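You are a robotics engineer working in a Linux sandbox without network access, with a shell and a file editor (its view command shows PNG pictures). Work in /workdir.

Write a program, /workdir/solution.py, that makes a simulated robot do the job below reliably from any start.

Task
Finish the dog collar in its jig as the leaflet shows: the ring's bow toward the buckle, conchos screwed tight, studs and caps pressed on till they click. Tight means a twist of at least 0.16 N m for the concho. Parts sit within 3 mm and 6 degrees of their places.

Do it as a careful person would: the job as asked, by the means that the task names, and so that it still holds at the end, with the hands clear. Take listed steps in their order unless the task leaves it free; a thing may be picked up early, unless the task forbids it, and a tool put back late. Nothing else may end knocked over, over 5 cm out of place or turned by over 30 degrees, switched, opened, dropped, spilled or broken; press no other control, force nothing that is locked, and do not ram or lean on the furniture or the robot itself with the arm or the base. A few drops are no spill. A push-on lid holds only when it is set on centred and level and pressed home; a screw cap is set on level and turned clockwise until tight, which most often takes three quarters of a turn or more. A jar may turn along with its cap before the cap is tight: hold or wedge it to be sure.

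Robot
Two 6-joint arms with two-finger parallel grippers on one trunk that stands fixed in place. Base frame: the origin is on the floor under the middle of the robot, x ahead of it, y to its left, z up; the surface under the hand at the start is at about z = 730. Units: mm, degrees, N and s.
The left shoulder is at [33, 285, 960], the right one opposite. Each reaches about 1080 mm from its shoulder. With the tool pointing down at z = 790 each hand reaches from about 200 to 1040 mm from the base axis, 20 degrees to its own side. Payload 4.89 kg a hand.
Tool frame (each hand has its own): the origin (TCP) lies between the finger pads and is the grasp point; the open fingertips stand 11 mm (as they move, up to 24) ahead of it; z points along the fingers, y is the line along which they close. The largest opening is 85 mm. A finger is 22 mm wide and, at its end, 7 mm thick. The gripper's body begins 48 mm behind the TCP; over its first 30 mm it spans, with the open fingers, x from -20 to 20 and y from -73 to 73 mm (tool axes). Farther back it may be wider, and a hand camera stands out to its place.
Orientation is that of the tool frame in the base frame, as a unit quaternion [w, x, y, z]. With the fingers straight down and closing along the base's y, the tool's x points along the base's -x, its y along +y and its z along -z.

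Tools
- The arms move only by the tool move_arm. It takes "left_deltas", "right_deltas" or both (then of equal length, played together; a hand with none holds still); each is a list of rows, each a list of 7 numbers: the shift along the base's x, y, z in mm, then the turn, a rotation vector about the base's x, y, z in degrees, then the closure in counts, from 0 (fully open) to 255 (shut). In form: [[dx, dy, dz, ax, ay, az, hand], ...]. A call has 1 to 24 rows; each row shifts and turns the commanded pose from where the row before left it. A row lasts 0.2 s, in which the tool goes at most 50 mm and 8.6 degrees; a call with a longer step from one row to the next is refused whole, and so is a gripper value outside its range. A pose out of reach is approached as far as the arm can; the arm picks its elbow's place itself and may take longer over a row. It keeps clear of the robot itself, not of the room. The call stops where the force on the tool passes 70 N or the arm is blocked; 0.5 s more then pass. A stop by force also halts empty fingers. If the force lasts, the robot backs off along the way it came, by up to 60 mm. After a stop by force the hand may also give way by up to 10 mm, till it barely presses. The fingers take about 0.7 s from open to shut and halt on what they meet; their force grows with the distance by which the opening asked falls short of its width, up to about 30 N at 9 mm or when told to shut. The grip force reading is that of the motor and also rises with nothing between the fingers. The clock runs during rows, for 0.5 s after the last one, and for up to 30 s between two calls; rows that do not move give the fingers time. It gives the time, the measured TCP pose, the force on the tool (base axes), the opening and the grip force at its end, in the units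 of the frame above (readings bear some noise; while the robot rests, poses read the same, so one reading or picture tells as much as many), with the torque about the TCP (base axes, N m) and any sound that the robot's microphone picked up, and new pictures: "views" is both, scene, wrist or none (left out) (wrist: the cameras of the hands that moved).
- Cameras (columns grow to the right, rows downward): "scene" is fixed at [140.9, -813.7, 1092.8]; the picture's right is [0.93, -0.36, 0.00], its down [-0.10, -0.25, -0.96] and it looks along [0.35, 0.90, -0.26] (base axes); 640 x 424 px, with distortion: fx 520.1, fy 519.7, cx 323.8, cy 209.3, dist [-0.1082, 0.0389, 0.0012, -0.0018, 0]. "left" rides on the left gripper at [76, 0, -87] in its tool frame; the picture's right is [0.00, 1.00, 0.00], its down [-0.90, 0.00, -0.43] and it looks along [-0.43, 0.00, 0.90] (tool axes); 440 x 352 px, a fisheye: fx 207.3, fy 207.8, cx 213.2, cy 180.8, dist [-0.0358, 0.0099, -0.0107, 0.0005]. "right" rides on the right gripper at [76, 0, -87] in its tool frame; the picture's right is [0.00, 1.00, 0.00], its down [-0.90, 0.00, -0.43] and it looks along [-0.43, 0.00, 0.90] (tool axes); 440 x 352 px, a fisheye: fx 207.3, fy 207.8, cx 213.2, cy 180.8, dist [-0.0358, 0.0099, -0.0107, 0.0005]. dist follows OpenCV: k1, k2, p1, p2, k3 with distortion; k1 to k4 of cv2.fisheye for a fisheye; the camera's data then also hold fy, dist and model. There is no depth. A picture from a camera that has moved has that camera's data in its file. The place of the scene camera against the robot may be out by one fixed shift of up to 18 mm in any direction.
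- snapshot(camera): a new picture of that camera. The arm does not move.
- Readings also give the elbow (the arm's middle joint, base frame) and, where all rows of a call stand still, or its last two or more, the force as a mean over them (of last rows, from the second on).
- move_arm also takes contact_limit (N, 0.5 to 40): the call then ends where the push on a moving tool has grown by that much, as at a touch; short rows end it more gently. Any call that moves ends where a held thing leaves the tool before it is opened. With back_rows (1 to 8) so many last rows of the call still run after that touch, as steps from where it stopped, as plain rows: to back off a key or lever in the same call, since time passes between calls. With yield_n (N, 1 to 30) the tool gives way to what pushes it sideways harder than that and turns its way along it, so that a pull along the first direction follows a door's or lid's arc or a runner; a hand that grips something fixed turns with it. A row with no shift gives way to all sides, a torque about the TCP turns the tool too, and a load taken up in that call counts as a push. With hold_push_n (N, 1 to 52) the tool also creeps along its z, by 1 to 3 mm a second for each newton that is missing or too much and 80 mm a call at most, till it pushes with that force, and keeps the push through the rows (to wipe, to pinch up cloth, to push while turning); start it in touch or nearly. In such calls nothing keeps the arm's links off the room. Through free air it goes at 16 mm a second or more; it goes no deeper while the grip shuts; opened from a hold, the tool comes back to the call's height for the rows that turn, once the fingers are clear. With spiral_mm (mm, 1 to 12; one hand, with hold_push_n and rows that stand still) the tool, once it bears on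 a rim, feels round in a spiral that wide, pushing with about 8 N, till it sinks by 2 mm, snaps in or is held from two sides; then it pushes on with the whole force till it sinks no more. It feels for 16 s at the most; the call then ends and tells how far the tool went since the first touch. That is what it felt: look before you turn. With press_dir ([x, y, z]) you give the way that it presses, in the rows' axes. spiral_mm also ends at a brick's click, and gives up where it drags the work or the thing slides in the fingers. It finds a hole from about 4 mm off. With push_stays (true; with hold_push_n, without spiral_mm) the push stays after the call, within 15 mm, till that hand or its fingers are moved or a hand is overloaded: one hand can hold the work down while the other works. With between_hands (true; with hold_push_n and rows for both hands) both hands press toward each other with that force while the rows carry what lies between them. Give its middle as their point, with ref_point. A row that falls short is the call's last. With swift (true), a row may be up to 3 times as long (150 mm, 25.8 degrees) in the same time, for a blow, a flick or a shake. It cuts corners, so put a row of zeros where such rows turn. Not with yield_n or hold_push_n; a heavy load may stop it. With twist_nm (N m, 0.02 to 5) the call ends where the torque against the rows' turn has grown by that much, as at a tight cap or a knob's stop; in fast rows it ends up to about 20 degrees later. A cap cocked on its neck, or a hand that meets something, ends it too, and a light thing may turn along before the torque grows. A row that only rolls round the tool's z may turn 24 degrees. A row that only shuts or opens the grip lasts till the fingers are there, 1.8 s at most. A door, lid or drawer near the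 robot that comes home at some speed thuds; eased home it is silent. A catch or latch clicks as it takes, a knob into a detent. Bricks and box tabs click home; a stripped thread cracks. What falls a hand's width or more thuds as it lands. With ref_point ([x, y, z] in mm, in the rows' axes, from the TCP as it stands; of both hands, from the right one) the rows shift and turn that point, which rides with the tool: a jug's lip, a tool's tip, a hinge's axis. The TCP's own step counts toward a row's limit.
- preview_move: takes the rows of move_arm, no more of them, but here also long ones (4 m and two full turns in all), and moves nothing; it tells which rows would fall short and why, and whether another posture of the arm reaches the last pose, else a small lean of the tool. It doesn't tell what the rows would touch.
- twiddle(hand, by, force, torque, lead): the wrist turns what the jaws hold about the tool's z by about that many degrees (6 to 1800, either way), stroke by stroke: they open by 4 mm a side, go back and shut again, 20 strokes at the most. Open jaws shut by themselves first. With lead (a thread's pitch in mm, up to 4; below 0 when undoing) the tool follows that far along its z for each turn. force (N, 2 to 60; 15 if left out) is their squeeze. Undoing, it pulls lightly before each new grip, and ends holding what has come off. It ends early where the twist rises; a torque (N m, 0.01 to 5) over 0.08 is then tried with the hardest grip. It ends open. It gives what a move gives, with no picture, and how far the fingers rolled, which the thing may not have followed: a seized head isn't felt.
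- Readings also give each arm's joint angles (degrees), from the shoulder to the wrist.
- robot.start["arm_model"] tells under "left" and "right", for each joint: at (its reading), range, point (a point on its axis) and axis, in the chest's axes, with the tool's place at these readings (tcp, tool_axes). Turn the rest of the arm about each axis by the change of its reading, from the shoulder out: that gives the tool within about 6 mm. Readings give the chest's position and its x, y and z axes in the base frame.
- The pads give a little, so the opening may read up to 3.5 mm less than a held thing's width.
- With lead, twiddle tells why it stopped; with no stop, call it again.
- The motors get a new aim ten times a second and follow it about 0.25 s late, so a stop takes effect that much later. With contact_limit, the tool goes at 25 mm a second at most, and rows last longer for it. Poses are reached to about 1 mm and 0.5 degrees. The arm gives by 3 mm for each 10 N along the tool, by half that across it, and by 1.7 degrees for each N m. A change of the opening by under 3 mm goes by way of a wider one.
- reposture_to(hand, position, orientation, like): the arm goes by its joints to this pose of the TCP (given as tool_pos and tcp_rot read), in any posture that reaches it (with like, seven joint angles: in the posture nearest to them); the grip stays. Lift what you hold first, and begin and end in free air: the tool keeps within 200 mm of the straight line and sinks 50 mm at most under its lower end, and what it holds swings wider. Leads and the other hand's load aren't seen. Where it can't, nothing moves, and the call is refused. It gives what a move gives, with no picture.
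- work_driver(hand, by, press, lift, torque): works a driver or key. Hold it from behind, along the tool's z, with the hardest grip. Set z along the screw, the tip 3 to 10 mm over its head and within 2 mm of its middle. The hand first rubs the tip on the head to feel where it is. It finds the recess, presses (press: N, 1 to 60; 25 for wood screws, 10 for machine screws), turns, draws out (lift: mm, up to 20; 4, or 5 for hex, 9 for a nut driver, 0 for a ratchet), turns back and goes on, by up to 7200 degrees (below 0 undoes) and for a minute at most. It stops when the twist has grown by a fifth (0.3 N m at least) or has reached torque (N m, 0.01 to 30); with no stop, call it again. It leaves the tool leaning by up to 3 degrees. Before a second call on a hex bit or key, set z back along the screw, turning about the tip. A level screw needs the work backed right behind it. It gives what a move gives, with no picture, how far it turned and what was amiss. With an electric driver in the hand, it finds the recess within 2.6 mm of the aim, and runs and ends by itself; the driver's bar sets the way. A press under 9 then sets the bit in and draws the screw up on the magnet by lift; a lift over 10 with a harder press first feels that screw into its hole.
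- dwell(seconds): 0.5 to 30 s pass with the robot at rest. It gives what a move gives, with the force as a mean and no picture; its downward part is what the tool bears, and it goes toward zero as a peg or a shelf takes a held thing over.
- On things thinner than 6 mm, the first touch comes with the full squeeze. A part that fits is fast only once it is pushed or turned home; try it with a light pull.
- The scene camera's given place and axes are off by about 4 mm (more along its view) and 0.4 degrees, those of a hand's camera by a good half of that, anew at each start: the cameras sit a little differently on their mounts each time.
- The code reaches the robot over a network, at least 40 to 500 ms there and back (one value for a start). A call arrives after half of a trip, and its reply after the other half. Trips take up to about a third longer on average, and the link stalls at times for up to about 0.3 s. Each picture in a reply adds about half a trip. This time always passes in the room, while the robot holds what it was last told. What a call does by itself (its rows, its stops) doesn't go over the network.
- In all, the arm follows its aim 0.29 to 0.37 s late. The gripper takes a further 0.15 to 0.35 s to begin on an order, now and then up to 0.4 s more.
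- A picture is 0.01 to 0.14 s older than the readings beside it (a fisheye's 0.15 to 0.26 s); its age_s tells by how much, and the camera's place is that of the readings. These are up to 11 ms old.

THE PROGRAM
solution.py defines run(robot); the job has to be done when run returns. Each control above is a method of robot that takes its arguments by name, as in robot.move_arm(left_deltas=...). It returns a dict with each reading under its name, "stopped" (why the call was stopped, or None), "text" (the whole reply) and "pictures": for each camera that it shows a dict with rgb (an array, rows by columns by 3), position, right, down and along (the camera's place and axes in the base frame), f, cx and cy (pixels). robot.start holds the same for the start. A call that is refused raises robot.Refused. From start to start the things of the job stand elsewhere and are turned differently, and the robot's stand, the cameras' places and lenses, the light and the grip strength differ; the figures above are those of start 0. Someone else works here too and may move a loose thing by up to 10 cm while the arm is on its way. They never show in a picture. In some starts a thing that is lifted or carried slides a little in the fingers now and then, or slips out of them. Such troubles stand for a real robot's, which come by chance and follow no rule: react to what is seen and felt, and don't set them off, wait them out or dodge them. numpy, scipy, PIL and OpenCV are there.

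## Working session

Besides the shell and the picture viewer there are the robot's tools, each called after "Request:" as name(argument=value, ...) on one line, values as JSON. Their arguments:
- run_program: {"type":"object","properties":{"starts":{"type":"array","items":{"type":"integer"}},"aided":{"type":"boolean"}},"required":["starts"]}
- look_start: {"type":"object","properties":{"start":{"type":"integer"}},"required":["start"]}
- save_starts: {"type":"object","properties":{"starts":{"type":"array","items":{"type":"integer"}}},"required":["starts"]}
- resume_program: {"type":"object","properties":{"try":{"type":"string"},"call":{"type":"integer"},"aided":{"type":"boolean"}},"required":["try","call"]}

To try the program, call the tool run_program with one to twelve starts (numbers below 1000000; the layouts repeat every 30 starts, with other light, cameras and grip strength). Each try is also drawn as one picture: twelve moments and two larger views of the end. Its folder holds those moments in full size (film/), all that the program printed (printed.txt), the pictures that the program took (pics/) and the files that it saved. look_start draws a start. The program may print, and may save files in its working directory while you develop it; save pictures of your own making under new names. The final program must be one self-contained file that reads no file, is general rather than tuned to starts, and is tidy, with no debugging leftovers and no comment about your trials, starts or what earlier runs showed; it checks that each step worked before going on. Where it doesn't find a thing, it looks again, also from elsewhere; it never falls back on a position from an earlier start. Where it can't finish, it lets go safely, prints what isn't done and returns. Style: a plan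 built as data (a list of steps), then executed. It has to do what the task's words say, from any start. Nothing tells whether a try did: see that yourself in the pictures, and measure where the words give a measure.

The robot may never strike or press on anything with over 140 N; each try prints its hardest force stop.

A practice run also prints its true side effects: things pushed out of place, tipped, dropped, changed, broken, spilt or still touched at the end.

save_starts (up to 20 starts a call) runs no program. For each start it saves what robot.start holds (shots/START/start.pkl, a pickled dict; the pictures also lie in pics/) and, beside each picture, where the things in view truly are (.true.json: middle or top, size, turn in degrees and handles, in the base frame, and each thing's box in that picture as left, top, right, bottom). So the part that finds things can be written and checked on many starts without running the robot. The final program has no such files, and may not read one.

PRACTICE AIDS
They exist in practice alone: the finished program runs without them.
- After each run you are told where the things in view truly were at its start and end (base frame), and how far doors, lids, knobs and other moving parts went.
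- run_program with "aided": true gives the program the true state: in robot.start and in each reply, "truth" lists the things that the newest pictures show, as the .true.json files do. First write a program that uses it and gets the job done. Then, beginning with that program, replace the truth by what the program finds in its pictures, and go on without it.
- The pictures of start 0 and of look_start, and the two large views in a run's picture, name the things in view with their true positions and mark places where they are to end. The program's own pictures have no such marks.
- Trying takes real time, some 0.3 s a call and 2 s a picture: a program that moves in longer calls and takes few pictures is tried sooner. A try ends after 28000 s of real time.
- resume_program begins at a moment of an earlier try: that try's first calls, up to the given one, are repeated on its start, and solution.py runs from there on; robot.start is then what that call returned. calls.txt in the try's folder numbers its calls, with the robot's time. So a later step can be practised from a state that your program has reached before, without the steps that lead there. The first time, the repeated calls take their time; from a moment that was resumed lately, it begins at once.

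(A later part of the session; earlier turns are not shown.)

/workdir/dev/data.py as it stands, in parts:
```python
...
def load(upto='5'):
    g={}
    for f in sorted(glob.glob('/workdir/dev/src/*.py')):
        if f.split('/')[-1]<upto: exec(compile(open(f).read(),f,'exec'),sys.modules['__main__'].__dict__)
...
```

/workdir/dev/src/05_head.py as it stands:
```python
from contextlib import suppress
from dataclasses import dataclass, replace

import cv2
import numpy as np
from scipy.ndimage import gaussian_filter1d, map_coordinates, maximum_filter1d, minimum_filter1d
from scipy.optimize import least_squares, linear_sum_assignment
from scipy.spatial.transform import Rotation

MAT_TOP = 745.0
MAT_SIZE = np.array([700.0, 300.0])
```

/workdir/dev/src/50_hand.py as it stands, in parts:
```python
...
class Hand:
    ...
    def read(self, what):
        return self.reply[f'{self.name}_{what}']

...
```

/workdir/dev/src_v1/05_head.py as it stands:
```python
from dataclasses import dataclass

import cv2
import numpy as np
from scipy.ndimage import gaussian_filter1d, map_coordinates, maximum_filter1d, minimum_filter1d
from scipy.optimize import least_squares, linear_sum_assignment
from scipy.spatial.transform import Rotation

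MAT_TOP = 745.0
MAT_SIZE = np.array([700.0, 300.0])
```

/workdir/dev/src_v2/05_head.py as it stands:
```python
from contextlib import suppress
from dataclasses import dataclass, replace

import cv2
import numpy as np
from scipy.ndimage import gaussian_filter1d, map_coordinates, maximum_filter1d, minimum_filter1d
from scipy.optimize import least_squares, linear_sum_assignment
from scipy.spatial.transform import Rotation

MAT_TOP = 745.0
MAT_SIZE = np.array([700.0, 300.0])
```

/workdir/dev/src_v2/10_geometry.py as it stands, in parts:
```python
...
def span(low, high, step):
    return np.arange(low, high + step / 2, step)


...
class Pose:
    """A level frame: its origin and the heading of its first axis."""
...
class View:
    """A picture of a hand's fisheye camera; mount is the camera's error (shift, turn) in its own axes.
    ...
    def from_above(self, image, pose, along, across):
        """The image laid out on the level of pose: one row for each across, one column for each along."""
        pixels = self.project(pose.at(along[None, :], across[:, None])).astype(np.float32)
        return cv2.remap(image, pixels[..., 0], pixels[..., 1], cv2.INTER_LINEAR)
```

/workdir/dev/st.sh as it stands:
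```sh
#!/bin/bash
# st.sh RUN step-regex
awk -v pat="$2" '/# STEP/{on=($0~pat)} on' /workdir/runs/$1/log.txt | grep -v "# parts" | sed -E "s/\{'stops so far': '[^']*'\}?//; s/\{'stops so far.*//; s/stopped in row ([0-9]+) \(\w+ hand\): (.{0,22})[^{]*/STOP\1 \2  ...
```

```bash
cd /workdir/dev/src; sed -n 1,270p 60*.py
```

```text
# ---------------------------------------------------------------- the plan


@dataclass(frozen=True)
class Step:
    kind: Kind
    place: float       # along the strap, from its middle post toward the buckle
    posts: tuple       # the posts that show the place
    seat: float        # the part's underside over the strap, when it is home
    finish: str        # the method of Job that completes the step and checks it
    tips: float        # the fingertips over the part's underside
    shift: float = 0   # the fingers' middle from the part's origin, toward the buckle

    @property
    def is_laid(self):
        """Whether the part just lies there, with no click or thread to hold it."""
        return self.kind in (RING, KEEPER, ROSETTE)

    def __str__(self):
        return f'{self.kind.name} at {self.place:+g} mm'


RIVETS = (225.5, 194.5)
PLAN = [
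    Step(RING, 210, RIVETS, 0.0, 'true_ring', tips=-2.0, shift=10),
    Step(KEEPER, 210, RIVETS, 0.0, 'check_laid', tips=3.5),
    Step(CAP, 225.5, (225.5,), 2.6, 'press_home', tips=2.4, shift=3.5),
    Step(CAP, 194.5, (194.5,), 2.6, 'press_home', tips=1.6, shift=-3.5),
    *[Step(ROSETTE, place, (place,), 0.0, 'check_laid', tips=-2.0) for place in (100, 0, -100)],
    *[Step(CONCHO, place, (place,), 3.0, 'screw_tight', tips=1.0) for place in (100, 0, -100)],
    *[Step(CONE, place, (place,), 0.0, 'press_home', tips=1.7) for place in (164, 36, -36, -164)],
    *[Step(STONE, place, (place,), 0.0, 'press_home', tips=1.7) for place in (136, 64, -64, -136)],
]

# ---------------------------------------------------------------- doing it

ATTEMPTS = 7
CARRY = 35.0                    # a carried part's underside over the mat
SEATED, TIGHT, FIRM = 0.15, 0.19, 0.32   # N m; the task asks for 0.16
SURVEY_STANDS = ([(15, 150), (15, -150)], [(70, 170), (70, 0), (70, -170)])


@dataclass
class Hold:
    kind: Kind
    origin: np.ndarray  # its origin in the tool's frame
    turn: float         # its heading less the hand's yaw


def fingertips(opening):
    return np.array([0, 0, fingertip_reach(opening)])


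def clearance(pose, half_length, half_width, discs):
    """How far the nearest of the discs is from a rectangle round pose."""
    along, across = pose.local(discs[:, :2])
    gaps = np.hypot(np.maximum(np.abs(along) - half_length, 0), np.maximum(np.abs(across) - half_width, 0))
    return (gaps - discs[:, 2]).min()


class Job:
    def __init__(self, robot):
        self.hands = [Hand(robot, 'left'), Hand(robot, 'right')]
        self.hand = self.hands[0]
        self.mat_top = MAT_TOP
        self.mat = self.strap = None
        self.loose, self.pedestals, self.doubted = [], [], []
        self.done = []

    # getting to know the bench

    def set_up(self):
        self.hands[1].to(z=1100).park()
        self.hand.to(z=1100)
        overview = self.overview()
        self.mat_top, views = self.calibrate()
        overview.set_mount(self.hand.mount)
        if not self.find_work(overview):
            self.overview()
        self.loose = self.parts_in(views[:2])
        self.pedestals = [replace(part) for part in self.loose if part.score > 0.68 and not self.on_jig(part.middle)]

    def overview(self):
        hand = self.hand
        for xy in ((420, 0), (470, 120), (470, -120), (520, 0)):
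            view = hand.to(xy, 1050, hand.within_range(0)).look()
            if self.find_work(view):
                return view
        raise Trouble('the mat with the jig is not in sight')

    def find_work(self, view):
        mat = find_mat(view, self.mat_top)
        strap = mat and find_strap(view, mat)
        if strap:
            self.mat, self.strap = mat, strap
        return bool(strap)

    def calibrate(self):
        """Find how the camera sits on the hand from views of the mat's grid; gives the mat's height and the views."""
        hand, side, views = self.hand, self.hand.side, []
        stands = [(15, 150, 115, 0, 0), (15, -150, 115, 0, 0), (-40, 30, 90, 90, 0),
                  (-40, -60, 90, -90, 25), (-40, -60, 90, -90, -25), (-40, 0, TRAVEL, -90, 0)]
        for aside in (0, 40):
            for x, y, up, yaw, lean in stands:
                if abs(side * yaw - hand.yaw) > 60:
                    hand.to().roll(side * yaw - hand.yaw)
                views.append(hand.to(self.mat.xy + [x, side * (y + aside)], self.mat.z + up, side * yaw, side * lean).look())
            mount, top, scatter = calibrate(views, self.mat)
            if scatter < 0.3:
                hand.mount, hand.calibrated = mount, True
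                for view in views:
                    view.set_mount(mount)
                return top, views
        raise Trouble(f'the {hand.name} camera could not be set up on the grid')

    def on_jig(self, xy):
        along, across = self.strap.local(xy)
        return abs(along) < JIG_SIZE[0] / 2 + 4 and abs(across) < JIG_SIZE[1] / 2

    def is_fitted(self, part):
        """Whether this is the buckle, or all or a piece of something that is in its place."""
        if part.kind.colour is STEEL and self.on_jig(part.middle) and self.strap.local(part.middle)[0] > 255:
            return True
        return any(np.linalg.norm(part.middle - self.strap.at(step.place + step.kind.middle)[:2]) < step.kind.width / 2 + 6
                   for step in self.done if step.kind.colour is part.kind.colour)

    def parts_in(self, views):
        """The loose parts in some views, best first."""
        found = []
        for view in views:
            area = self.mat.moved(np.clip(self.mat.local(view.position)[0], -170, 170), up=PEDESTAL)
            for kind in {step.kind: None for step in PLAN if step not in self.done}:
                for part in match(view, kind, area, 195, 160, least=0.45):
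                    raised = view.on_level(view.project(part.pose.at(up=kind.edge)), self.strap.z + kind.edge)
                    if self.on_jig(raised):
                        part.pose = Pose(*raised[:2], self.strap.z, part.pose.heading)
                    at_edge = np.any(np.abs(self.mat.local(part.middle)) > MAT_SIZE / 2 - 18)
                    part.score -= 0.15 * (at_edge + sum(np.linalg.norm(part.middle - xy) < 10 for xy in self.doubted))
                    found.append(part)
        return apart([part for part in found if not self.is_fitted(part)])

    def survey(self, attempt, close_view):
        """Look the whole mat over again, from other stands each time."""
        hand = self.hand
        hand.set_wrist(False)
        if attempt > 1:
            self.overview()
        stands = SURVEY_STANDS[(attempt - 1) % 2]
        views = [hand.to(self.mat.xy + [x, y * hand.side], self.mat.z + 115, hand.within_range(0)).look() for x, y in stands]
        untouched = [part for part in self.loose if any(self.stands_on(part, old) for old in self.pedestals)]
        self.loose = apart(self.parts_in(views + [close_view]) + untouched)

    def obstacles(self, part=None):
        """Discs that cover what the fingers must keep off: on the jig if the part lies there, or else on the mat."""
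        discs = [disc for other in self.loose for disc in other.discs(other.kind.width / 2)]
        if part and self.on_jig(part.middle):
            discs += [[*self.strap.at(place)[:2], 2] for place in POSTS]
            discs += [[*self.strap.at(step.place)[:2], step.kind.width / 2] for step in self.done if step.kind.height > 5]
        else:
            discs += [disc for old in self.pedestals if not (part and self.stands_on(part, old)) for disc in old.discs(min(old.kind.width / 2 - 1, 10))]
            discs += [[*self.strap.at(along, across)[:2], 10] for along in span(-308, 308, 8) for across in (-23, 23)]
        return np.array(discs)

    @staticmethod
    def stands_on(part, pedestal):
        return part.kind is pedestal.kind and np.linalg.norm(part.middle - pedestal.middle) < 4

    # who does what

    def effort(self, hand, flipped):
        return 3 * (hand is not self.hand) + (flipped != hand.flipped)

    def ways(self, part, step):
        """Each way of bringing a part to its place: cost, hand, and the wrist's posture at either end."""
        target = self.strap.at(step.place)[:2]
        for hand in self.hands:
            for first in hand.wrists_for(part.middle, self.strap.heading):
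                for then in hand.wrists_for(target, self.strap.heading):
                    cost = self.effort(hand, first) + 20 * (first != then) + np.sum((part.middle - target) ** 2) / 1e6
                    yield cost, hand, first, then

    def choose(self, step):
        """The part for this step and the way to bring it, such that the later ones of its kind go well too."""
        steps = [step] + [s for s in PLAN if s.kind is step.kind and s is not step and s not in self.done]
        parts = [part for part in self.loose if part.kind is step.kind][:len(steps)]
        parts = [part for part in parts if self.on_jig(part.middle)][:1] or parts
        if not parts:
            raise Trouble(f'no loose {step.kind.name} is in sight')
        best = [[min(self.ways(part, s), key=lambda way: way[0], default=(1e3,)) for part in parts] for s in steps[:len(parts)]]
        index = linear_sum_assignment([[way[0] for way in row] for row in best])[1][0]
        if len(best[0][index]) == 1:
            raise Trouble(f'the {step.kind.name} is out of reach')
        return parts[index], *best[0][index][1:]

    def take_over(self, hand, flipped):
        self.hand.rise(self.mat.z + TRAVEL)
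        if hand is not self.hand:
            self.hand.park()
            self.hand = hand
            hand.to(self.mat.xy + [15, 250 * hand.side], 1000)
        if not hand.calibrated:
            self.calibrate()
        hand.set_wrist(flipped)

    def get_ready_for(self, place):
        """Take the handiest hand and posture for a place on the strap."""
        xy = self.strap.at(place)[:2]
        ways = [(hand, flipped) for hand in self.hands for flipped in hand.wrists_for(xy, self.strap.heading)]
        if not ways:
            raise Trouble('the strap is out of reach')
        self.take_over(*min(ways, key=lambda way: self.effort(*way)))

    def turn_to(self, yaw):
        """Rise to the travelling height and make a large turn there; gives the yaw to end at."""
        hand = self.hand.rise(self.mat.z + TRAVEL - 12)
        yaw = hand.within_range(yaw)
        if abs(yaw - hand.yaw) > 45:
            hand.to().roll(yaw - hand.yaw)
        return yaw

    def look_down_at(self, xy):
        """A picture from right over a spot, where its height makes no difference."""
        hand = self.hand
        yaws = hand.look_yaws(xy, self.strap.heading, hand.flipped)
        if not yaws:
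            raise Trouble(f'the {hand.name} camera cannot get over the spot')
        yaw = self.turn_to(yaws[0])
        return hand.to(xy - (tool_axes(yaw) @ hand.camera)[:2], self.mat.z + TRAVEL, yaw).look()

    # picking

    def locate(self, part):
        """Find the exact pose of a loose part from right over it."""
        for tries_left in (2, 1, 0):
            view = self.look_down_at(part.middle)
            near = [seen for seen in match(view, part.kind, part.pose, 30, 30, least=0.45) if not self.is_fitted(seen)]
            if not near:
                break
            part.pose = near[0].pose
            pose = pinpoint(view, part) or (not tries_left and near[0].score > 0.7 and part.pose)
            if pose and np.linalg.norm(part.middle - view.position[:2]) < 6:
                part.pose = pose
                return
        self.doubted.append(part.middle)
        raise Trouble(f'the {part.kind.name} is not where it was seen')

    def plan_grip(self, part, step):
        """The part's pose with the heading that the grip gives it, and the spot for the fingers' middle."""
        kind, discs = part.kind, self.obstacles(part)
        first = part.pose.heading if kind.period else self.strap.heading
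        grips = [(replace(part.pose, heading=first + turn), shift)
                 for turn in range(0, 360, kind.period or 15) for shift in (step.shift, np.copysign(6.5, step.shift))]

        def worth(grip):
            pose, shift = grip
            room = clearance(pose.moved(shift), 11, kind.width / 2 + 13, discs)
            return min(room, 4) - abs(wrap(pose.heading - self.strap.heading)) / 360 - 0.3 * (shift != step.shift)

        pose, shift = max(grips, key=worth)
        return pose, pose.at(shift)[:2]

    def pick(self, part, step):
        hand, kind = self.hand, step.kind
        self.loose = [other for other in self.loose if other is not part]
        self.locate(part)
        pose, spot = self.plan_grip(part, step)
        yaw = self.turn_to(hand.yaw_across(pose.heading))
        pedestal = next((old for old in self.pedestals if self.stands_on(part, old)), None)
        flat = kind.height < 5
```

```bash
cd /workdir/dev/src; sed -n 270,530p 60*.py; cat ../tail.py; cat ../exp3.py
```

```text
        flat = kind.height < 5
        if pedestal:
            pose.z = self.mat.z + PEDESTAL
        elif flat:
            pose.z = self.strap.z if self.on_jig(spot) else self.mat.z
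        else:
            hand.jaws(0).to(spot, self.mat.z + 60, yaw)
            pose.z = hand.feel_down(fingertips(0), self.mat.z - 1, 3, step=1.8) - kind.height
            note('felt', pose.z - self.mat.z)
            hand.to(z=self.mat.z + 60)
        tips = fingertips(kind.width)
        grounded = flat and not pedestal
        hand.jaws(kind.width + 10).to(spot, self.mat.z + 58, yaw).to(z=pose.z + kind.height + 4 + 9 * grounded + tips[2])
        height = hand.feel_down(tips, pose.z + step.tips - 6 * grounded, 4, step=3)
        if hand.touched and height > pose.z + max(step.tips, 0) + 2:
            raise Trouble(f'the fingers met something on the way down to the {kind.name}')
        if grounded:
            pose.z = height + 1
        hand.settle(tips, spot if hand.touched else [*spot, pose.z + step.tips], 1.3)
        hand.jaws(max(kind.width - 12, 0)).wait().go()
        if abs(hand.opening - kind.width + 1) > 2.5:
            self.pedestals = [old for old in self.pedestals if old is not pedestal]
            raise Trouble(f'the fingers closed to {hand.opening:.1f} mm on the {kind.name}')
        origin = hand.axes.T @ (pose.at() - hand.position)
        note('origin', origin)
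        hand.holding = Hold(kind, origin * [1, 0, 1], 180 * round((pose.heading - yaw) / 180))
        hand.to(z=hand.aim[2] + 8, step=4).to(z=self.mat.z + CARRY + origin[2])

    def carry(self, xy, z, yaw):
        """Queue the way of the held part to a point, above all that is on the mat until it is nearly there."""
        hand = self.hand
        end = np.array([*xy, z]) - tool_axes(yaw) @ hand.holding.origin
        if np.linalg.norm(end[:2] - hand.aim[:2]) > 12:
            level = self.mat.z + CARRY + hand.holding.origin[2]
            hand.rise(level)
            if abs(yaw - hand.yaw) > 45:
                hand.to().roll(yaw - hand.yaw)
            hand.to(end, level, yaw)
        elif hand.aim[2] < end[2]:
            hand.to(z=end[2])
        hand.to(end, end[2], yaw)

    def put_down(self):
        """Lay the held part on the freest spot of the mat nearby."""
        hand, discs = self.hand, self.obstacles()
        spots = [self.mat.moved(along, across) for along in span(-310, 310, 10) for across in span(-110, 110, 10)]
        spots = [spot for spot in spots if hand.reaches(spot.xy, hand.flipped) and not self.on_jig(spot.xy) and spot.x < self.strap.x]
        half_width = hand.holding.kind.width / 2 + 13
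        spot = max(spots, key=lambda s: min(clearance(s, 26, half_width, discs), 8) - np.linalg.norm(s.xy - hand.aim[:2]) / 200)
        self.carry(spot.xy, self.mat.z + 16, hand.within_range(hand.yaw_across(self.mat.heading)))
        hand.feel_down(hand.holding.origin, self.mat.z - 1, 4, step=2)

    # placing

    def locate_place(self, step):
        """The exact pose of a step's place, and the view of it."""
        for aside in (0, 0, 5, -5):
            view = self.look_down_at(self.strap.at(step.place + aside)[:2])
            strap = fit_strap(view, self.strap, step.place, step.posts)
            if strap:
                self.strap = strap
                if np.linalg.norm(strap.at(step.place)[:2] - view.position[:2]) < 7:
                    return strap.moved(step.place), view
        raise Trouble(f'the place for the {step} is not to be made out')

    def set_on(self, step, target):
        """Bring the held part down over its post. Where it lands on top, try the next likeliest spot."""
        hand, origin = self.hand, self.hand.holding.origin
        yaw = hand.within_range(target.heading - hand.holding.turn)
        top = target.z + POSTS[step.posts[0]]
        end = target.z + step.seat + (max(fingertip_reach(hand.opening) - origin[2], 0) + 0.5 if step.is_laid else -1.5)
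        along, across = np.meshgrid(span(-5, 5, 0.25), span(-3, 3, 0.25))
        chance = np.exp(-np.hypot(along / 0.9, across / 0.7))
        for _ in range(8):
            best = blur(chance, 2).argmax()
            xy = target.at(along.flat[best], across.flat[best])[:2]
            self.carry(xy, top + 2, yaw)
            hand.settle(origin, xy, 0.7)
            height = hand.feel_down(origin, end, 5)
            note('lowered', height - target.z, target.local(hand.point(origin)))
            if height < top - 1.4 or 'snap' in hand.heard:
                break
            tried = target.local(hand.point(origin))
            chance *= 1 - 0.85 * np.exp(-(np.hypot(along - tried[0], across - tried[1]) / 1.0) ** 4)
        else:
            raise Trouble(f'the {step} does not go over its post')
        if 'snap' not in hand.heard and (step.finish == 'press_home' or height > end + 4):
            note('pushed', height - target.z)
            hand.feel_down(origin, end - 4 * (not step.is_laid), 11)
        self.strap = replace(self.strap, **dict(zip('xy', self.strap.xy + hand.point(origin)[:2] - target.xy)))

    def bring(self, step):
        part, hand, first, then = self.choose(step)
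        self.take_over(hand, first)
        target = None if first != then or self.on_jig(part.middle) else self.locate_place(step)[0]
        self.pick(part, step)
        hand.set_wrist(then)
        self.set_on(step, target or self.locate_place(step)[0])
        hand.let_go()

    def is_placed(self, step, view):
        """Whether an earlier attempt has left the part on its post."""
        target = self.strap.moved(step.place, up=step.seat)
        near = match(view, step.kind, target, 8, 8, least=0.5)
        if not near or np.any(np.abs(target.local(near[0].pose.xy)) > [4.5, 3]):
            return False
        return not step.is_laid or step.kind is RING and abs(wrap(near[0].pose.heading - target.heading)) < 20

    # finishing

    def check_laid(self, step):
        """See from above that the part lies true to its posts."""
        target, view = self.locate_place(step)
        near = match(view, step.kind, target, 8, 8)
        if not near:
            raise Trouble(f'the {step} is not to be seen at its place')
        pose = pinpoint(view, near[0]) or near[0].pose
        off, turn = np.linalg.norm(pose.xy - target.xy), wrap(pose.heading - target.heading, step.kind.period or 1)
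        note('check', near[0].score, target.local(pose.xy), turn)
        if off > 2.2 or abs(turn) > 6.5:
            raise Trouble(f'the {step} lies {off:.1f} mm and {abs(turn):.0f} degrees off')

    def press_home(self, step):
        """Unless it has clicked already, press on its top with the shut fingers until it does."""
        hand, tips = self.hand, fingertips(0)
        target = self.strap.moved(step.place, up=step.seat + step.kind.height)
        for force in (16, 26):
            if 'snap' in hand.heard:
                return
            yaw = hand.within_range(hand.yaw_across(target.heading))
            hand.rise(target.z + 8 + tips[2]).to(target.xy, yaw=yaw).jaws(0).wait().to(z=target.z + 5 + tips[2])
            height = hand.feel_down(tips, target.z - 12, force)
            note('thumb', height - target.z)
        if 'snap' not in hand.heard:
            raise Trouble(f'the {step} does not click')

    def grip_concho(self, step):
        """A fresh grip, with the wrist wound back."""
        hand, tips = self.hand, fingertips(step.kind.width)
        target = self.strap.moved(step.place, up=step.seat + 1.8)
        hand.jaws(step.kind.width + 9).wait()
        if np.linalg.norm(hand.aim[:2] - target.xy) > 8:
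            hand.to(target.xy).wait().go()
            hand.feel_down(tips, target.z, 4, step=3)
        hand.to(target.xy, target.z + tips[2]).roll(165 - hand.wrist_turn).settle(tips, target.xy, 1.0)
        hand.jaws(0).wait().go()
        if abs(hand.opening - step.kind.width + 0.5) > 2.5:
            raise Trouble(f'the fingers closed to {hand.opening:.1f} mm on the {step}')

    def screw_tight(self, step):
        """Run the concho down in quick strokes, prove the twist in a slow one, and firm it up."""
        hand = self.hand
        for _ in range(7):
            self.grip_concho(step)
            if not hand.roll(-325).go(twist_nm=SEATED):
                continue
            if hand.wrist_turn < -80:
                self.grip_concho(step)
            if hand.roll(-45, step=3).go(twist_nm=max(TIGHT - hand.twist, 0.05)):
                hand.roll(-36, step=3).go(twist_nm=max(FIRM - hand.twist, 0.05))
                hand.let_go()
                return
        raise Trouble(f'the {step} does not get tight')

    def locate_ring_place(self, step):
        """The ring's place, by the rivets' posts or, once these are covered, by their caps; and the view of it."""
        if step not in self.done:
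            return self.locate_place(step)
        for aside in (6, 0, 12):
            view = self.look_down_at(self.strap.at(step.place + aside)[:2])
            seen = [match(view, CAP, self.strap.moved(rivet, up=2.6), 9, 9) for rivet in RIVETS]
            if all(seen):
                front, back = (pinpoint(view, near[0]) or near[0].pose for near in seen)
                return Pose(*(front.xy + back.xy) / 2, self.strap.z, self.strap.heading), view
        raise Trouble('the rivet caps are not to be made out')

    def true_ring(self, step):
        """See from above how the ring lies, and set it straight if need be."""
        tips = fingertips(RING.width)
        self.get_ready_for(step.place)
        for tries_left in (3, 2, 1, 0):
            hand, (place, view) = self.hand, self.locate_ring_place(step)
            near = match(view, RING, place, 9, 9)
            if not near:
                raise Trouble('the ring is not to be seen at its place')
            ring = pinpoint(view, near[0]) or near[0].pose
            off = np.linalg.norm(ring.at(RING.middle) - place.at(RING.middle))
            turn = abs(wrap(ring.heading - place.heading))
            note('ring', place.local(ring.xy), off, turn)
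            if off < (1.8 if tries_left else 2.7) and turn < (3.5 if tries_left else 5.5):
                return
            if tries_left and turn < 30:
                yaw = self.turn_to(hand.yaw_across(place.heading))
                hand.jaws(RING.width + 12).to(ring.at(step.shift), yaw=yaw).to(z=place.z + 14 + tips[2])
                hand.feel_down(tips, place.z - 2, 3, step=2)
                hand.jaws(RING.width - 6).wait().go()
                hand.to(place.at(step.shift)).settle(tips, place.at(step.shift)[:2], 0.6)
                hand.let_go()
        raise Trouble('the ring does not lie straight')

    # carrying out the plan

    def clear_hand(self):
        """Put down what is held, let go and lift off."""
        hand = self.hand
        hand.drop_rows()
        if hand.holding:
            self.put_down()
        hand.let_go().rise(self.mat.z + TRAVEL).go()

    def take_up_again(self, step, attempt):
        """After a mishap: see where the part has got to, and bring it unless it is on its post."""
        self.clear_hand()
        self.get_ready_for(step.place)
        view = self.look_down_at(self.strap.at(step.place)[:2])
        if not self.is_placed(step, view):
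            self.survey(attempt, view)
            self.bring(step)

    def do(self, step):
        note('STEP', str(step))
        for hand in self.hands:
            hand.heard = ''
        for attempt in range(ATTEMPTS):
            try:
                if attempt:
                    self.take_up_again(step, attempt)
                else:
                    self.bring(step)
                getattr(self, step.finish)(step)
                self.done.append(step)
                return
            except Trouble as trouble:
                note('TROUBLE', str(trouble))
                print(f'{step}: {trouble}')
        raise Trouble(f'gave up on the {step}')


def run(robot):
    job = Job(robot)
    try:
        job.set_up()
        for step in PLAN:
            job.do(step)
        job.true_ring(PLAN[0])
        print('The collar is finished.')
    except (Trouble, robot.Refused) as trouble:
        print(f'Stopped: {trouble}. Not done:', ', '.join(str(step) for step in PLAN if step not in job.done) or 'the last check')
    if job.mat:
        with suppress(Trouble, robot.Refused):
            job.clear_hand()
            job.hand.to(job.strap.xy - [20, 0], job.mat.z + 130, job.hand.within_range(0)).go()


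# ======== development only
import sys, time, traceback
_log = open('log.txt', 'w')
_npic = [0]
def _fmt(x):
    if isinstance(x, Pose): return '<%.2f %.2f %.2f h%.1f>' % (x.x, x.y, x.z, x.heading)
    if isinstance(x, Sighting): return '%s%s %.2f' % (x.kind.name, _fmt(x.pose), x.score)
    if isinstance(x, (float, np.floating)): return '%.2f' % x
    if isinstance(x, np.ndarray) and x.ndim == 0: return '%.2f' % x
    if isinstance(x, (list, tuple, np.ndarray)): return '[' + ' '.join(_fmt(v) for v in x) + ']'
    return str(x)
def note(*a):
    _log.write('  # ' + ' '.join(_fmt(x) for x in a) + '\n'); _log.flush()
class _Spy:
    def __init__(s, r): s._r = r; s.start = r.start; s.Refused = r.Refused; s.n = 0; s.shots = []
    def __getattr__(s, name):
        f = getattr(s._r, name)
        def call(**kw):
            r = f(**kw); s.n += 1
            if r.get('time_s', 0) > 1800: raise RuntimeError('too long')
            who = [fr.name for fr in traceback.extract_stack()[:-1] if fr.name not in ('go', 'run', '_run', 'do', 'fit', '<module>', '<listcomp>')][-3:]
            h = 'left' if 'left_deltas' in kw or kw.get('hand', kw.get('camera')) == 'left' else 'right'
            rows = kw.get(h + '_deltas')
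            opt = {k: v for k, v in kw.items() if not k.endswith('deltas') and k not in ('position', 'orientation', 'like')}
            ex = {k: v for k, v in r.items() if k not in ('time_s', 'text', 'stopped', 'pictures', 'truth', 'chest position', 'chest axes') and not k.startswith(('left_', 'right_')) and 'joints allow' not in k}
            pic = ''
            for c, p in (r.get('pictures') or {}).items():
                pic = 'PIC%d' % len(s.shots); s.shots.append(('/'.join(who), c, p))
            if h + '_tool_pos' in r:
                w, x, y, z = r[h + '_tcp_rot']; e = Rotation.from_matrix(Rotation.from_quat([x, y, z, w]).as_matrix() @ DOWN.T).as_euler('zyx', degrees=True)
                _log.write('%d %.1f %s %s n%s %s p%s e%s j6 %.0f F%s T%s w%.1f %s %s %s\n' % (s.n, r['time_s'], h[0], '/'.join(who), len(rows) if rows else name, opt or '', r[h + '_tool_pos'], np.round(e, 1).tolist(), r[h + '_joint angles'][6],
                    r.get(h + '_mean force', r[h + '_ft_force']), r[h + '_torque'], r[h + '_gripper_width'], (r['stopped'] or '')[:100], ex or '', pic))
                _log.flush()
            return r
        return call
def _spy(name):
    f = globals()[name]
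    def g(*a, **k):
        r = f(*a, **k); note(name, r); return r
    globals()[name] = g
for _n in ('calibrate', 'find_strap', 'fit_strap', 'pinpoint'): _spy(_n)
_pi = Job.parts_in
def _parts_in(self, views):
    r = _pi(self, views); note('parts', len(r), r); return r
Job.parts_in = _parts_in
_run = run
def run(robot):
    import pickle
    spy = _Spy(robot)
    try: _run(spy)
    except Exception:
        _log.write(traceback.format_exc()); raise
    finally:
        _log.close(); pickle.dump(spy.shots, open('shots.pkl', 'wb'))


# ======== drop tests
import random
_rng = random.Random()
_go = Hand.go
_state = {'plan': None, 'dropped': 0}
_pick = Job.pick
def _pick2(self, part, step):
    _pick(self, part, step)
    _state['plan'] = _state['dropped'] < 1
Job.pick = _pick2
def _go2(self, **options):
    if self.holding and _state['plan'] and len(self.rows) > 6:
        _state['plan'] = False; _state['dropped'] += 1
        self.wait(4)
        k = _rng.randrange(1, len(self.rows) - 5)
        for row in self.rows[k:k + 2]:
            row[6] = closure(self.holding.kind.width + 6)
        note('DROP', k, len(self.rows) - 4)
    return _go(self, **options)
Hand.go = _go2
_do = Job.do
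def _do2(self, step):
    _state['dropped'] = 0 if _rng.random() < PDROP else 1
    try: _do(self, step)
    except Trouble as t:
        note('GAVEUP', str(t)); self.clear_hand(); self.done.append(step)
Job.do = _do2
Job.screw_tight = lambda self, step: None
PDROP = 0.75
ATTEMPTS = 5
```

```bash
cd /workdir; ls shots | tr '\n' ' '; ls shots/3 shots/3/pics; ls runs | tail -20; python3 - <<'E'
import json,glob
j=json.load(open(glob.glob('shots/3/pics/*left*.true.json')[0]))
for t in (j if isinstance(j,list) else j.get('things',j)): print(t)
E
```

```text
0 1 10 11 12 13 14 15 16 17 18 19 2 20 21 22 23 24 25 26 27 28 29 3 4 5 6 7 8 9 shots/3:
pics
start.pkl

shots/3/pics:
000_left.json
000_left.png
000_left.true.json
000_right.json
000_right.png
000_right.true.json
000_scene.json
000_scene.png
000_scene.true.json
021_start100
021_start101
021_start103
021_start116
022_start129
022_start130
022_start137
022_start140
022_start146
022_start152
022_start165
022_start173
023_start137
023_start187
023_start199
023_start201
023_start214
023_start225
023_start238
023_start249
{'name': 'dee ring', 'centre': [340.0, 281.0, 755.0], 'size': [39.0, 37.0, 6.0], 'yaw': -90.0, 'tilt': 0, 'foot_top_z': [752.0, 758.0], 'box': [271, 25, 294, 44]}
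{'name': 'ring keeper', 'centre': [270.0, 276.0, 757.0], 'size': [50.0, 20.0, 8.0], 'yaw': -90.0, 'tilt': 0, 'foot_top_z': [753.0, 761.0], 'box': [265, -2, 292, 12]}
{'name': 'leather rosette', 'centre': [340.0, -4.0, 754.0], 'size': [35.0, 33.0, 3.0], 'yaw': -90.0, 'tilt': 0, 'foot_top_z': [753.0, 756.0], 'box': [126, 25, 146, 44]}
{'name': 'leather rosette', 'centre': [340.0, -74.0, 754.0], 'size': [35.0, 33.0, 3.0], 'yaw': -90.0, 'tilt': 0, 'foot_top_z': [753.0, 756.0], 'box': [96, 32, 116, 52]}
{'name': 'leather rosette', 'centre': [340.0, -144.0, 754.0], 'size': [35.0, 33.0, 3.0], 'yaw': -90.0, 'tilt': 0, 'foot_top_z': [753.0, 756.0], 'box': [71, 40, 90, 60]}
{'name': 'rivet cap', 'centre': [340.0, 206.0, 757.0], 'size': [12.0, 11.0, 8.0], 'yaw': -90.0, 'tilt': 0, 'foot_top_z': [753.0, 761.0], 'box': [241, 26, 249, 33]}
{'name': 'rivet cap', 'centre': [270.0, 206.0, 757.0], 'size': [12.0, 11.0, 8.0], 'yaw': -90.0, 'tilt': 0, 'foot_top_z': [753.0, 761.0], 'box': [240, -3, 248, 3]}
{'name': 'cone stud', 'centre': [340.0, 136.0, 759.0], 'size': [13.0, 12.0, 13.0], 'yaw': -90.0, 'tilt': 0, 'foot_top_z': [753.0, 766.0], 'box': [203, 25, 211, 31]}
{'name': 'cone stud', 'centre': [270.0, 136.0, 759.0], 'size': [13.0, 12.0, 13.0], 'yaw': -90.0, 'tilt': 0, 'foot_top_z': [753.0, 766.0], 'box': [205, -4, 211, 2]}
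{'name': 'cone stud', 'centre': [340.0, 66.0, 759.0], 'size': [13.0, 12.0, 13.0], 'yaw': -90.0, 'tilt': 0, 'foot_top_z': [753.0, 766.0], 'box': [166, 26, 174, 34]}
{'name': 'cone stud', 'centre': [270.0, 66.0, 759.0], 'size': [13.0, 12.0, 13.0], 'yaw': -90.0, 'tilt': 0, 'foot_top_z': [753.0, 766.0], 'box': [168, -2, 176, 5]}
{'name': 'concho', 'centre': [270.0, -4.0, 758.0], 'size': [26.0, 25.0, 11.0], 'yaw': -90.0, 'tilt': 0, 'foot_top_z': [753.0, 764.0], 'box': [129, 0, 146, 14]}
{'name': 'concho', 'centre': [270.0, -74.0, 758.0], 'size': [26.0, 25.0, 11.0], 'yaw': -90.0, 'tilt': 0, 'foot_top_z': [753.0, 764.0], 'box': [99, 6, 117, 22]}
{'name': 'concho', 'centre': [270.0, -144.0, 758.0], 'size': [26.0, 25.0, 11.0], 'yaw': -90.0, 'tilt': 0, 'foot_top_z': [753.0, 764.0], 'box': [73, 15, 91, 32]}
{'name': 'turquoise stud', 'centre': [340.0, -214.0, 758.0], 'size': [14.0, 13.0, 11.0], 'yaw': -90.0, 'tilt': 0, 'foot_top_z': [753.0, 764.0], 'box': [54, 53, 63, 63]}
{'name': 'turquoise stud', 'centre': [270.0, -214.0, 758.0], 'size': [14.0, 13.0, 11.0], 'yaw': -90.0, 'tilt': 0, 'foot_top_z': [753.0, 764.0], 'box': [55, 28, 65, 38]}
```

View /workdir/start0/pics/000_left.png

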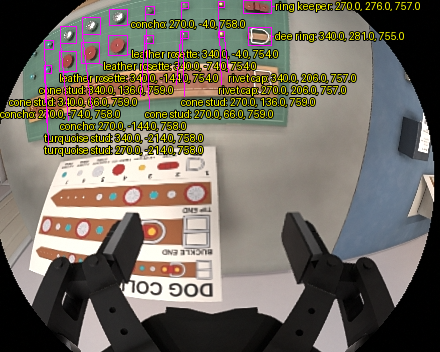

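```bash
cd /workdir; python3 - <<'E'
import pickle,numpy as np,cv2,sys
src=''.join(open(f'dev/src/{n}').read() for n in ('05_head.py','10_geometry.py'))
exec(src)
ims=[]
for s in range(0,30):
    st=pickle.load(open(f'shots/{s}/start.pkl','rb'))
    best=None
    for c in ('left','right'):
        v=View(st['pictures'][c])
        im=v.from_above(np.asarray(st['pictures'][c]['rgb']),Pose(760,-50,745,90),span(-330,330,2),span(-200,200,2))
        sc=(im.min(-1)>170).sum()
        if best is None or sc>best[0]: best=(sc,im)
    ims.append(best[1][::-1,::-1][::-1])
rows=[np.hstack(ims[i:i+5]) for i in range(0,30,5)]
cv2.imwrite('/tmp/leaf.png',np.vstack(rows)[...,::-1])
E
python3 dev/h3.py /tmp/a.png "023_start201:cap at .225"; dev/st.sh 023_start201 "cap at .225" | cut -c1-220 | head -80
```

```text
 # STEP rivet cap at +225.5 mm
28 86.1 l locate_place/look n5 p[533.9 246.1 814.7] e[-90.2 -0.2 -0.0] w29.2 PIC13
 # fit_strap <534.48 96.77 761.84 h89.6>
29 89.0 l locate/look n9 p[437.9 229.1 815.3] e[-90.2 -0.2 -0.0] w29.2 PIC14
 # pinpoint <440.98 306.38 753.04 h90.0>
30 92.0 l bring/pick/feel_down n11 p[440.8 310.3 791.0] e[-90.6 -0.2 -0.0] w22.3 
31 93.7 l bring/pick/feel_down n5 {cl4} p[441.2 310.3 780.4] e[-90.6 -0.2 -0.0] w22.3 
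32 95.1 l bring/pick n1 p[441.2 310.3 780.3] e[-90.6 -0.2 -0.0] F[0.28 -0.04 2.74] w0.0 STOP1 the held thing left th {'stopped in row 1 (left hand)': 
 # TROUBLE the left arm did not get there: STOP1 the held thing left th 
33 97.1 l clear_hand n5 p[440.8 309.6 815.4] e[-90.6 -0.2 -0.0] w9.9 
34 99.8 l look n10 p[531.5 245.1 815.9] e[-90.6 -0.2 -0.0] w9.9 PIC15
35 103.1 l survey/look n13 p[490.9 244.2 860.0] e[-0.0 -0.2 -0.1] w9.9 PIC16
36 106.7 l survey/look n14 p[490.7 -55.3 858.3] e[-0.1 -0.2 -0.1] w9.9 PIC17
37 112.2 l locate_place/look n20 p[534.2 245.4 815.3] e[-90.2 0.2 -0.3] w9.9 PIC18
 # fit_strap <535.62 96.67 761.84 h89.8>
38 115.1 l locate/look n8 p[459.2 232.9 816.6] e[-90.2 0.2 -0.3] w9.9 PIC19
 # pinpoint <457.92 309.88 753.04 h90.0>
39 118.3 l bring/pick/feel_down n12 p[461.3 312.5 805.0] e[-149.9 0.4 0.0] w0.0 
40 122.4 l bring/pick/feel_down n22 {cl3} p[461.0 312.1 776.7] e[-149.9 0.4 0.0] w0.0 STOP18 the force on the tool {'stopped in row 18 (left hand)': "
 # felt -0.19
41 125.1 l bring/pick/feel_down n10 p[461.9 312.4 781.4] e[-150.0 0.2 -0.1] w22.1 
42 126.7 l bring/pick/feel_down n5 {cl4} p[461.6 312.3 771.3] e[-150.0 0.2 -0.1] w22.1 
43 128.2 l bring/pick n1 p[461.6 312.3 771.3] e[-150.0 0.2 -0.1] w11.4 
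 # origin [-4.30 0.28 26.46]
44 132.7 l bring/set_on/settle n19 p[536.6 327.5 797.6] e[-90.4 0.1 -0.2] w11.4 
45 133.7 l bring/set_on/settle n2 p[536.6 327.5 797.7] e[-90.4 0.1 -0.2] w11.4 
46 134.8 l bring/set_on/settle n2 p[536.1 325.7 797.6] e[-90.4 0.1 -0.2] w11.4 
47 135.8 l bring/set_on/settle n2 p[536.4 326.4 797.7] e[-90.4 0.1 -0.2] w11.4 
48 137.5 l bring/set_on/feel_down n8 {cl5} p[536.5 326.3 794.8] e[-90.4 0.1 -0.2] w11.4 STOP6 the force on the tool {'stopped in row 6 (left hand)': "
 # lowered 6.51 [-0.28 -0.07]
49 139.0 l bring/set_on/settle n4 p[535.5 327.7 798.1] e[-90.4 0.1 -0.2] w11.4 
50 140.1 l bring/set_on/settle n2 p[536.2 327.4 797.2] e[-90.4 0.1 -0.2] w11.4 
51 141.8 l bring/set_on/feel_down n8 {cl5} p[536.6 327.3 794.8] e[-90.4 0.1 -0.2] w11.4 STOP6 the force on the tool {'stopped in row 6 (left hand)': "
 # lowered 6.51 [0.72 -0.17]
52 143.2 l bring/set_on/settle n4 p[537.0 324.9 799.1] e[-90.4 0.1 -0.2] w11.4 
53 144.3 l bring/set_on/settle n2 p[535.9 325.1 798.2] e[-90.4 0.1 -0.2] w11.4 
54 146.3 l bring/set_on/feel_down n9 {cl5} p[536.3 324.9 794.9] e[-90.4 0.1 -0.2] w11.4 STOP7 the force on the tool {'stopped in row 7 (left hand)': "
 # lowered 6.61 [-1.68 0.12]
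55 147.8 l bring/set_on/settle n4 p[534.5 326.3 797.2] e[-90.4 0.1 -0.2] w11.4 
56 148.9 l bring/set_on/settle n2 p[535.4 325.9 797.0] e[-90.4 0.1 -0.2] w11.4 
57 150.6 l bring/set_on/feel_down n8 {cl5} p[536.8 326.3 794.9] e[-90.4 0.1 -0.2] w11.4 STOP6 the force on the tool {'stopped in row 6 (left hand)': "
 # lowered 6.61 [-0.28 -0.37]
58 152.0 l bring/set_on/settle n4 p[535.6 326.6 798.0] e[-90.4 0.1 -0.2] w11.4 
59 153.9 l bring/set_on/feel_down n9 {cl5} p[536.1 326.5 794.7] e[-90.4 0.1 -0.2] w11.4 STOP7 the force on the tool {'stopped in row 7 (left hand)': "
 # lowered 6.41 [-0.08 0.33]
60 155.4 l bring/set_on/settle n4 p[536.3 327.5 799.4] e[-90.4 0.1 -0.2] w11.4 
61 156.4 l bring/set_on/settle n2 p[536.3 327.5 799.4] e[-90.4 0.1 -0.2] w11.4 
62 157.6 l bring/set_on/settle n2 p[535.5 327.7 799.1] e[-90.4 0.1 -0.2] w11.4 
63 159.5 l bring/set_on/feel_down n9 {cl5} p[534.9 328.4 794.7] e[-90.4 0.1 -0.2] w11.4 STOP7 the force on the tool {'stopped in row 7 (left hand)': "
 # lowered 6.41 [1.81 1.54]
64 160.9 l bring/set_on/settle n4 p[537.6 329.0 798.1] e[-90.4 0.1 -0.2] w11.4 
65 162.0 l bring/set_on/settle n2 p[537.0 327.9 798.1] e[-90.4 0.1 -0.2] w11.4 
66 163.8 l bring/set_on/feel_down n9 {cl5} p[535.1 327.3 794.8] e[-90.4 0.1 -0.2] w11.4 STOP6 the force on the tool {'stopped in row 6 (left hand)': "
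 # lowered 6.51 [0.71 1.33]
67 165.3 l bring/set_on/settle n4 p[537.1 327.5 798.0] e[-90.4 0.1 -0.2] w11.4 
68 166.3 l bring/set_on/settle n2 p[537.1 327.5 798.0] e[-90.4 0.1 -0.2] w11.4 
69 167.4 l bring/set_on/settle n2 p[536.5 328.7 798.2] e[-90.4 0.1 -0.2] w11.4 
70 169.2 l bring/set_on/feel_down n9 {cl5} p[536.7 328.7 794.9] e[-90.4 0.1 -0.2] w11.4 STOP6 the force on the tool {'stopped in row 6 (left hand)': "
 # lowered 6.61 [2.12 -0.26]
 # TROUBLE the rivet cap at +225.5 mm does not go over its post
71 172.7 l clear_hand/put_down/feel_down n13 p[474.4 328.4 789.0] e[-89.9 0.1 -0.2] w11.4 
72 175.4 l clear_hand/put_down/feel_down n10 {cl4} p[474.9 328.8 771.5] e[-89.9 0.1 -0.2] w11.4 
73 177.7 l clear_hand n6 p[474.3 329.9 814.7] e[-89.9 0.1 -0.2] w20.5 
74 180.2 l look n9 p[534.1 245.7 814.1] e[-89.9 0.1 -0.2] w20.5 PIC20
75 184.4 l survey/overview/look n17 p[419.4 -0.2 1051.3] e[0.0 -0.1 -0.0] w20.5 PIC21
 # find_strap <531.86 96.49 761.84 h90.2>
76 188.4 l survey/look n16 p[545.0 263.4 861.9] e[0.0 -0.1 -0.0] w20.5 PIC22
77 191.4 l survey/look n11 p[545.4 94.7 859.6] e[0.0 -0.1 -0.0] w20.5 PIC23
78 194.3 l survey/look n11 p[542.5 -75.2 862.3] e[0.0 -0.1 -0.0] w20.5 PIC24
79 200.1 l locate_place/look n20 p[529.6 244.2 813.9] e[-89.7 0.1 -0.2] w20.5 PIC25
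 # fit_strap <535.17 96.83 761.84 h89.8>
80 202.7 l locate/look n7 p[475.3 246.0 815.5] e[-90.2 0.0 -0.2] w20.5 PIC26
 # pinpoint <475.79 323.72 753.04 h90.0>
81 205.0 l bring/pick/feel_down n8 p[475.9 327.2 805.3] e[-90.2 0.0 -0.2] w0.0 
82 209.2 l bring/pick/feel_down n22 {cl3} p[476.6 328.0 776.7] e[-90.2 0.0 -0.2] w0.0 STOP18 the force on the tool {'stopped in row 18 (left hand)': "
 # felt -0.19
83 211.8 l bring/pick/feel_down n10 p[476.5 327.7 781.2] e[-90.2 0.4 0.1] w21.9 
84 213.5 l bring/pick/feel_down n5 {cl4} p[475.5 327.2 771.9] e[-90.2 0.4 0.1] w21.9 
85 215.2 l bring/pick n1 p[475.5 327.2 771.9] e[-90.2 0.4 0.1] w11.4 
 # origin [-3.52 0.49 27.04]
```

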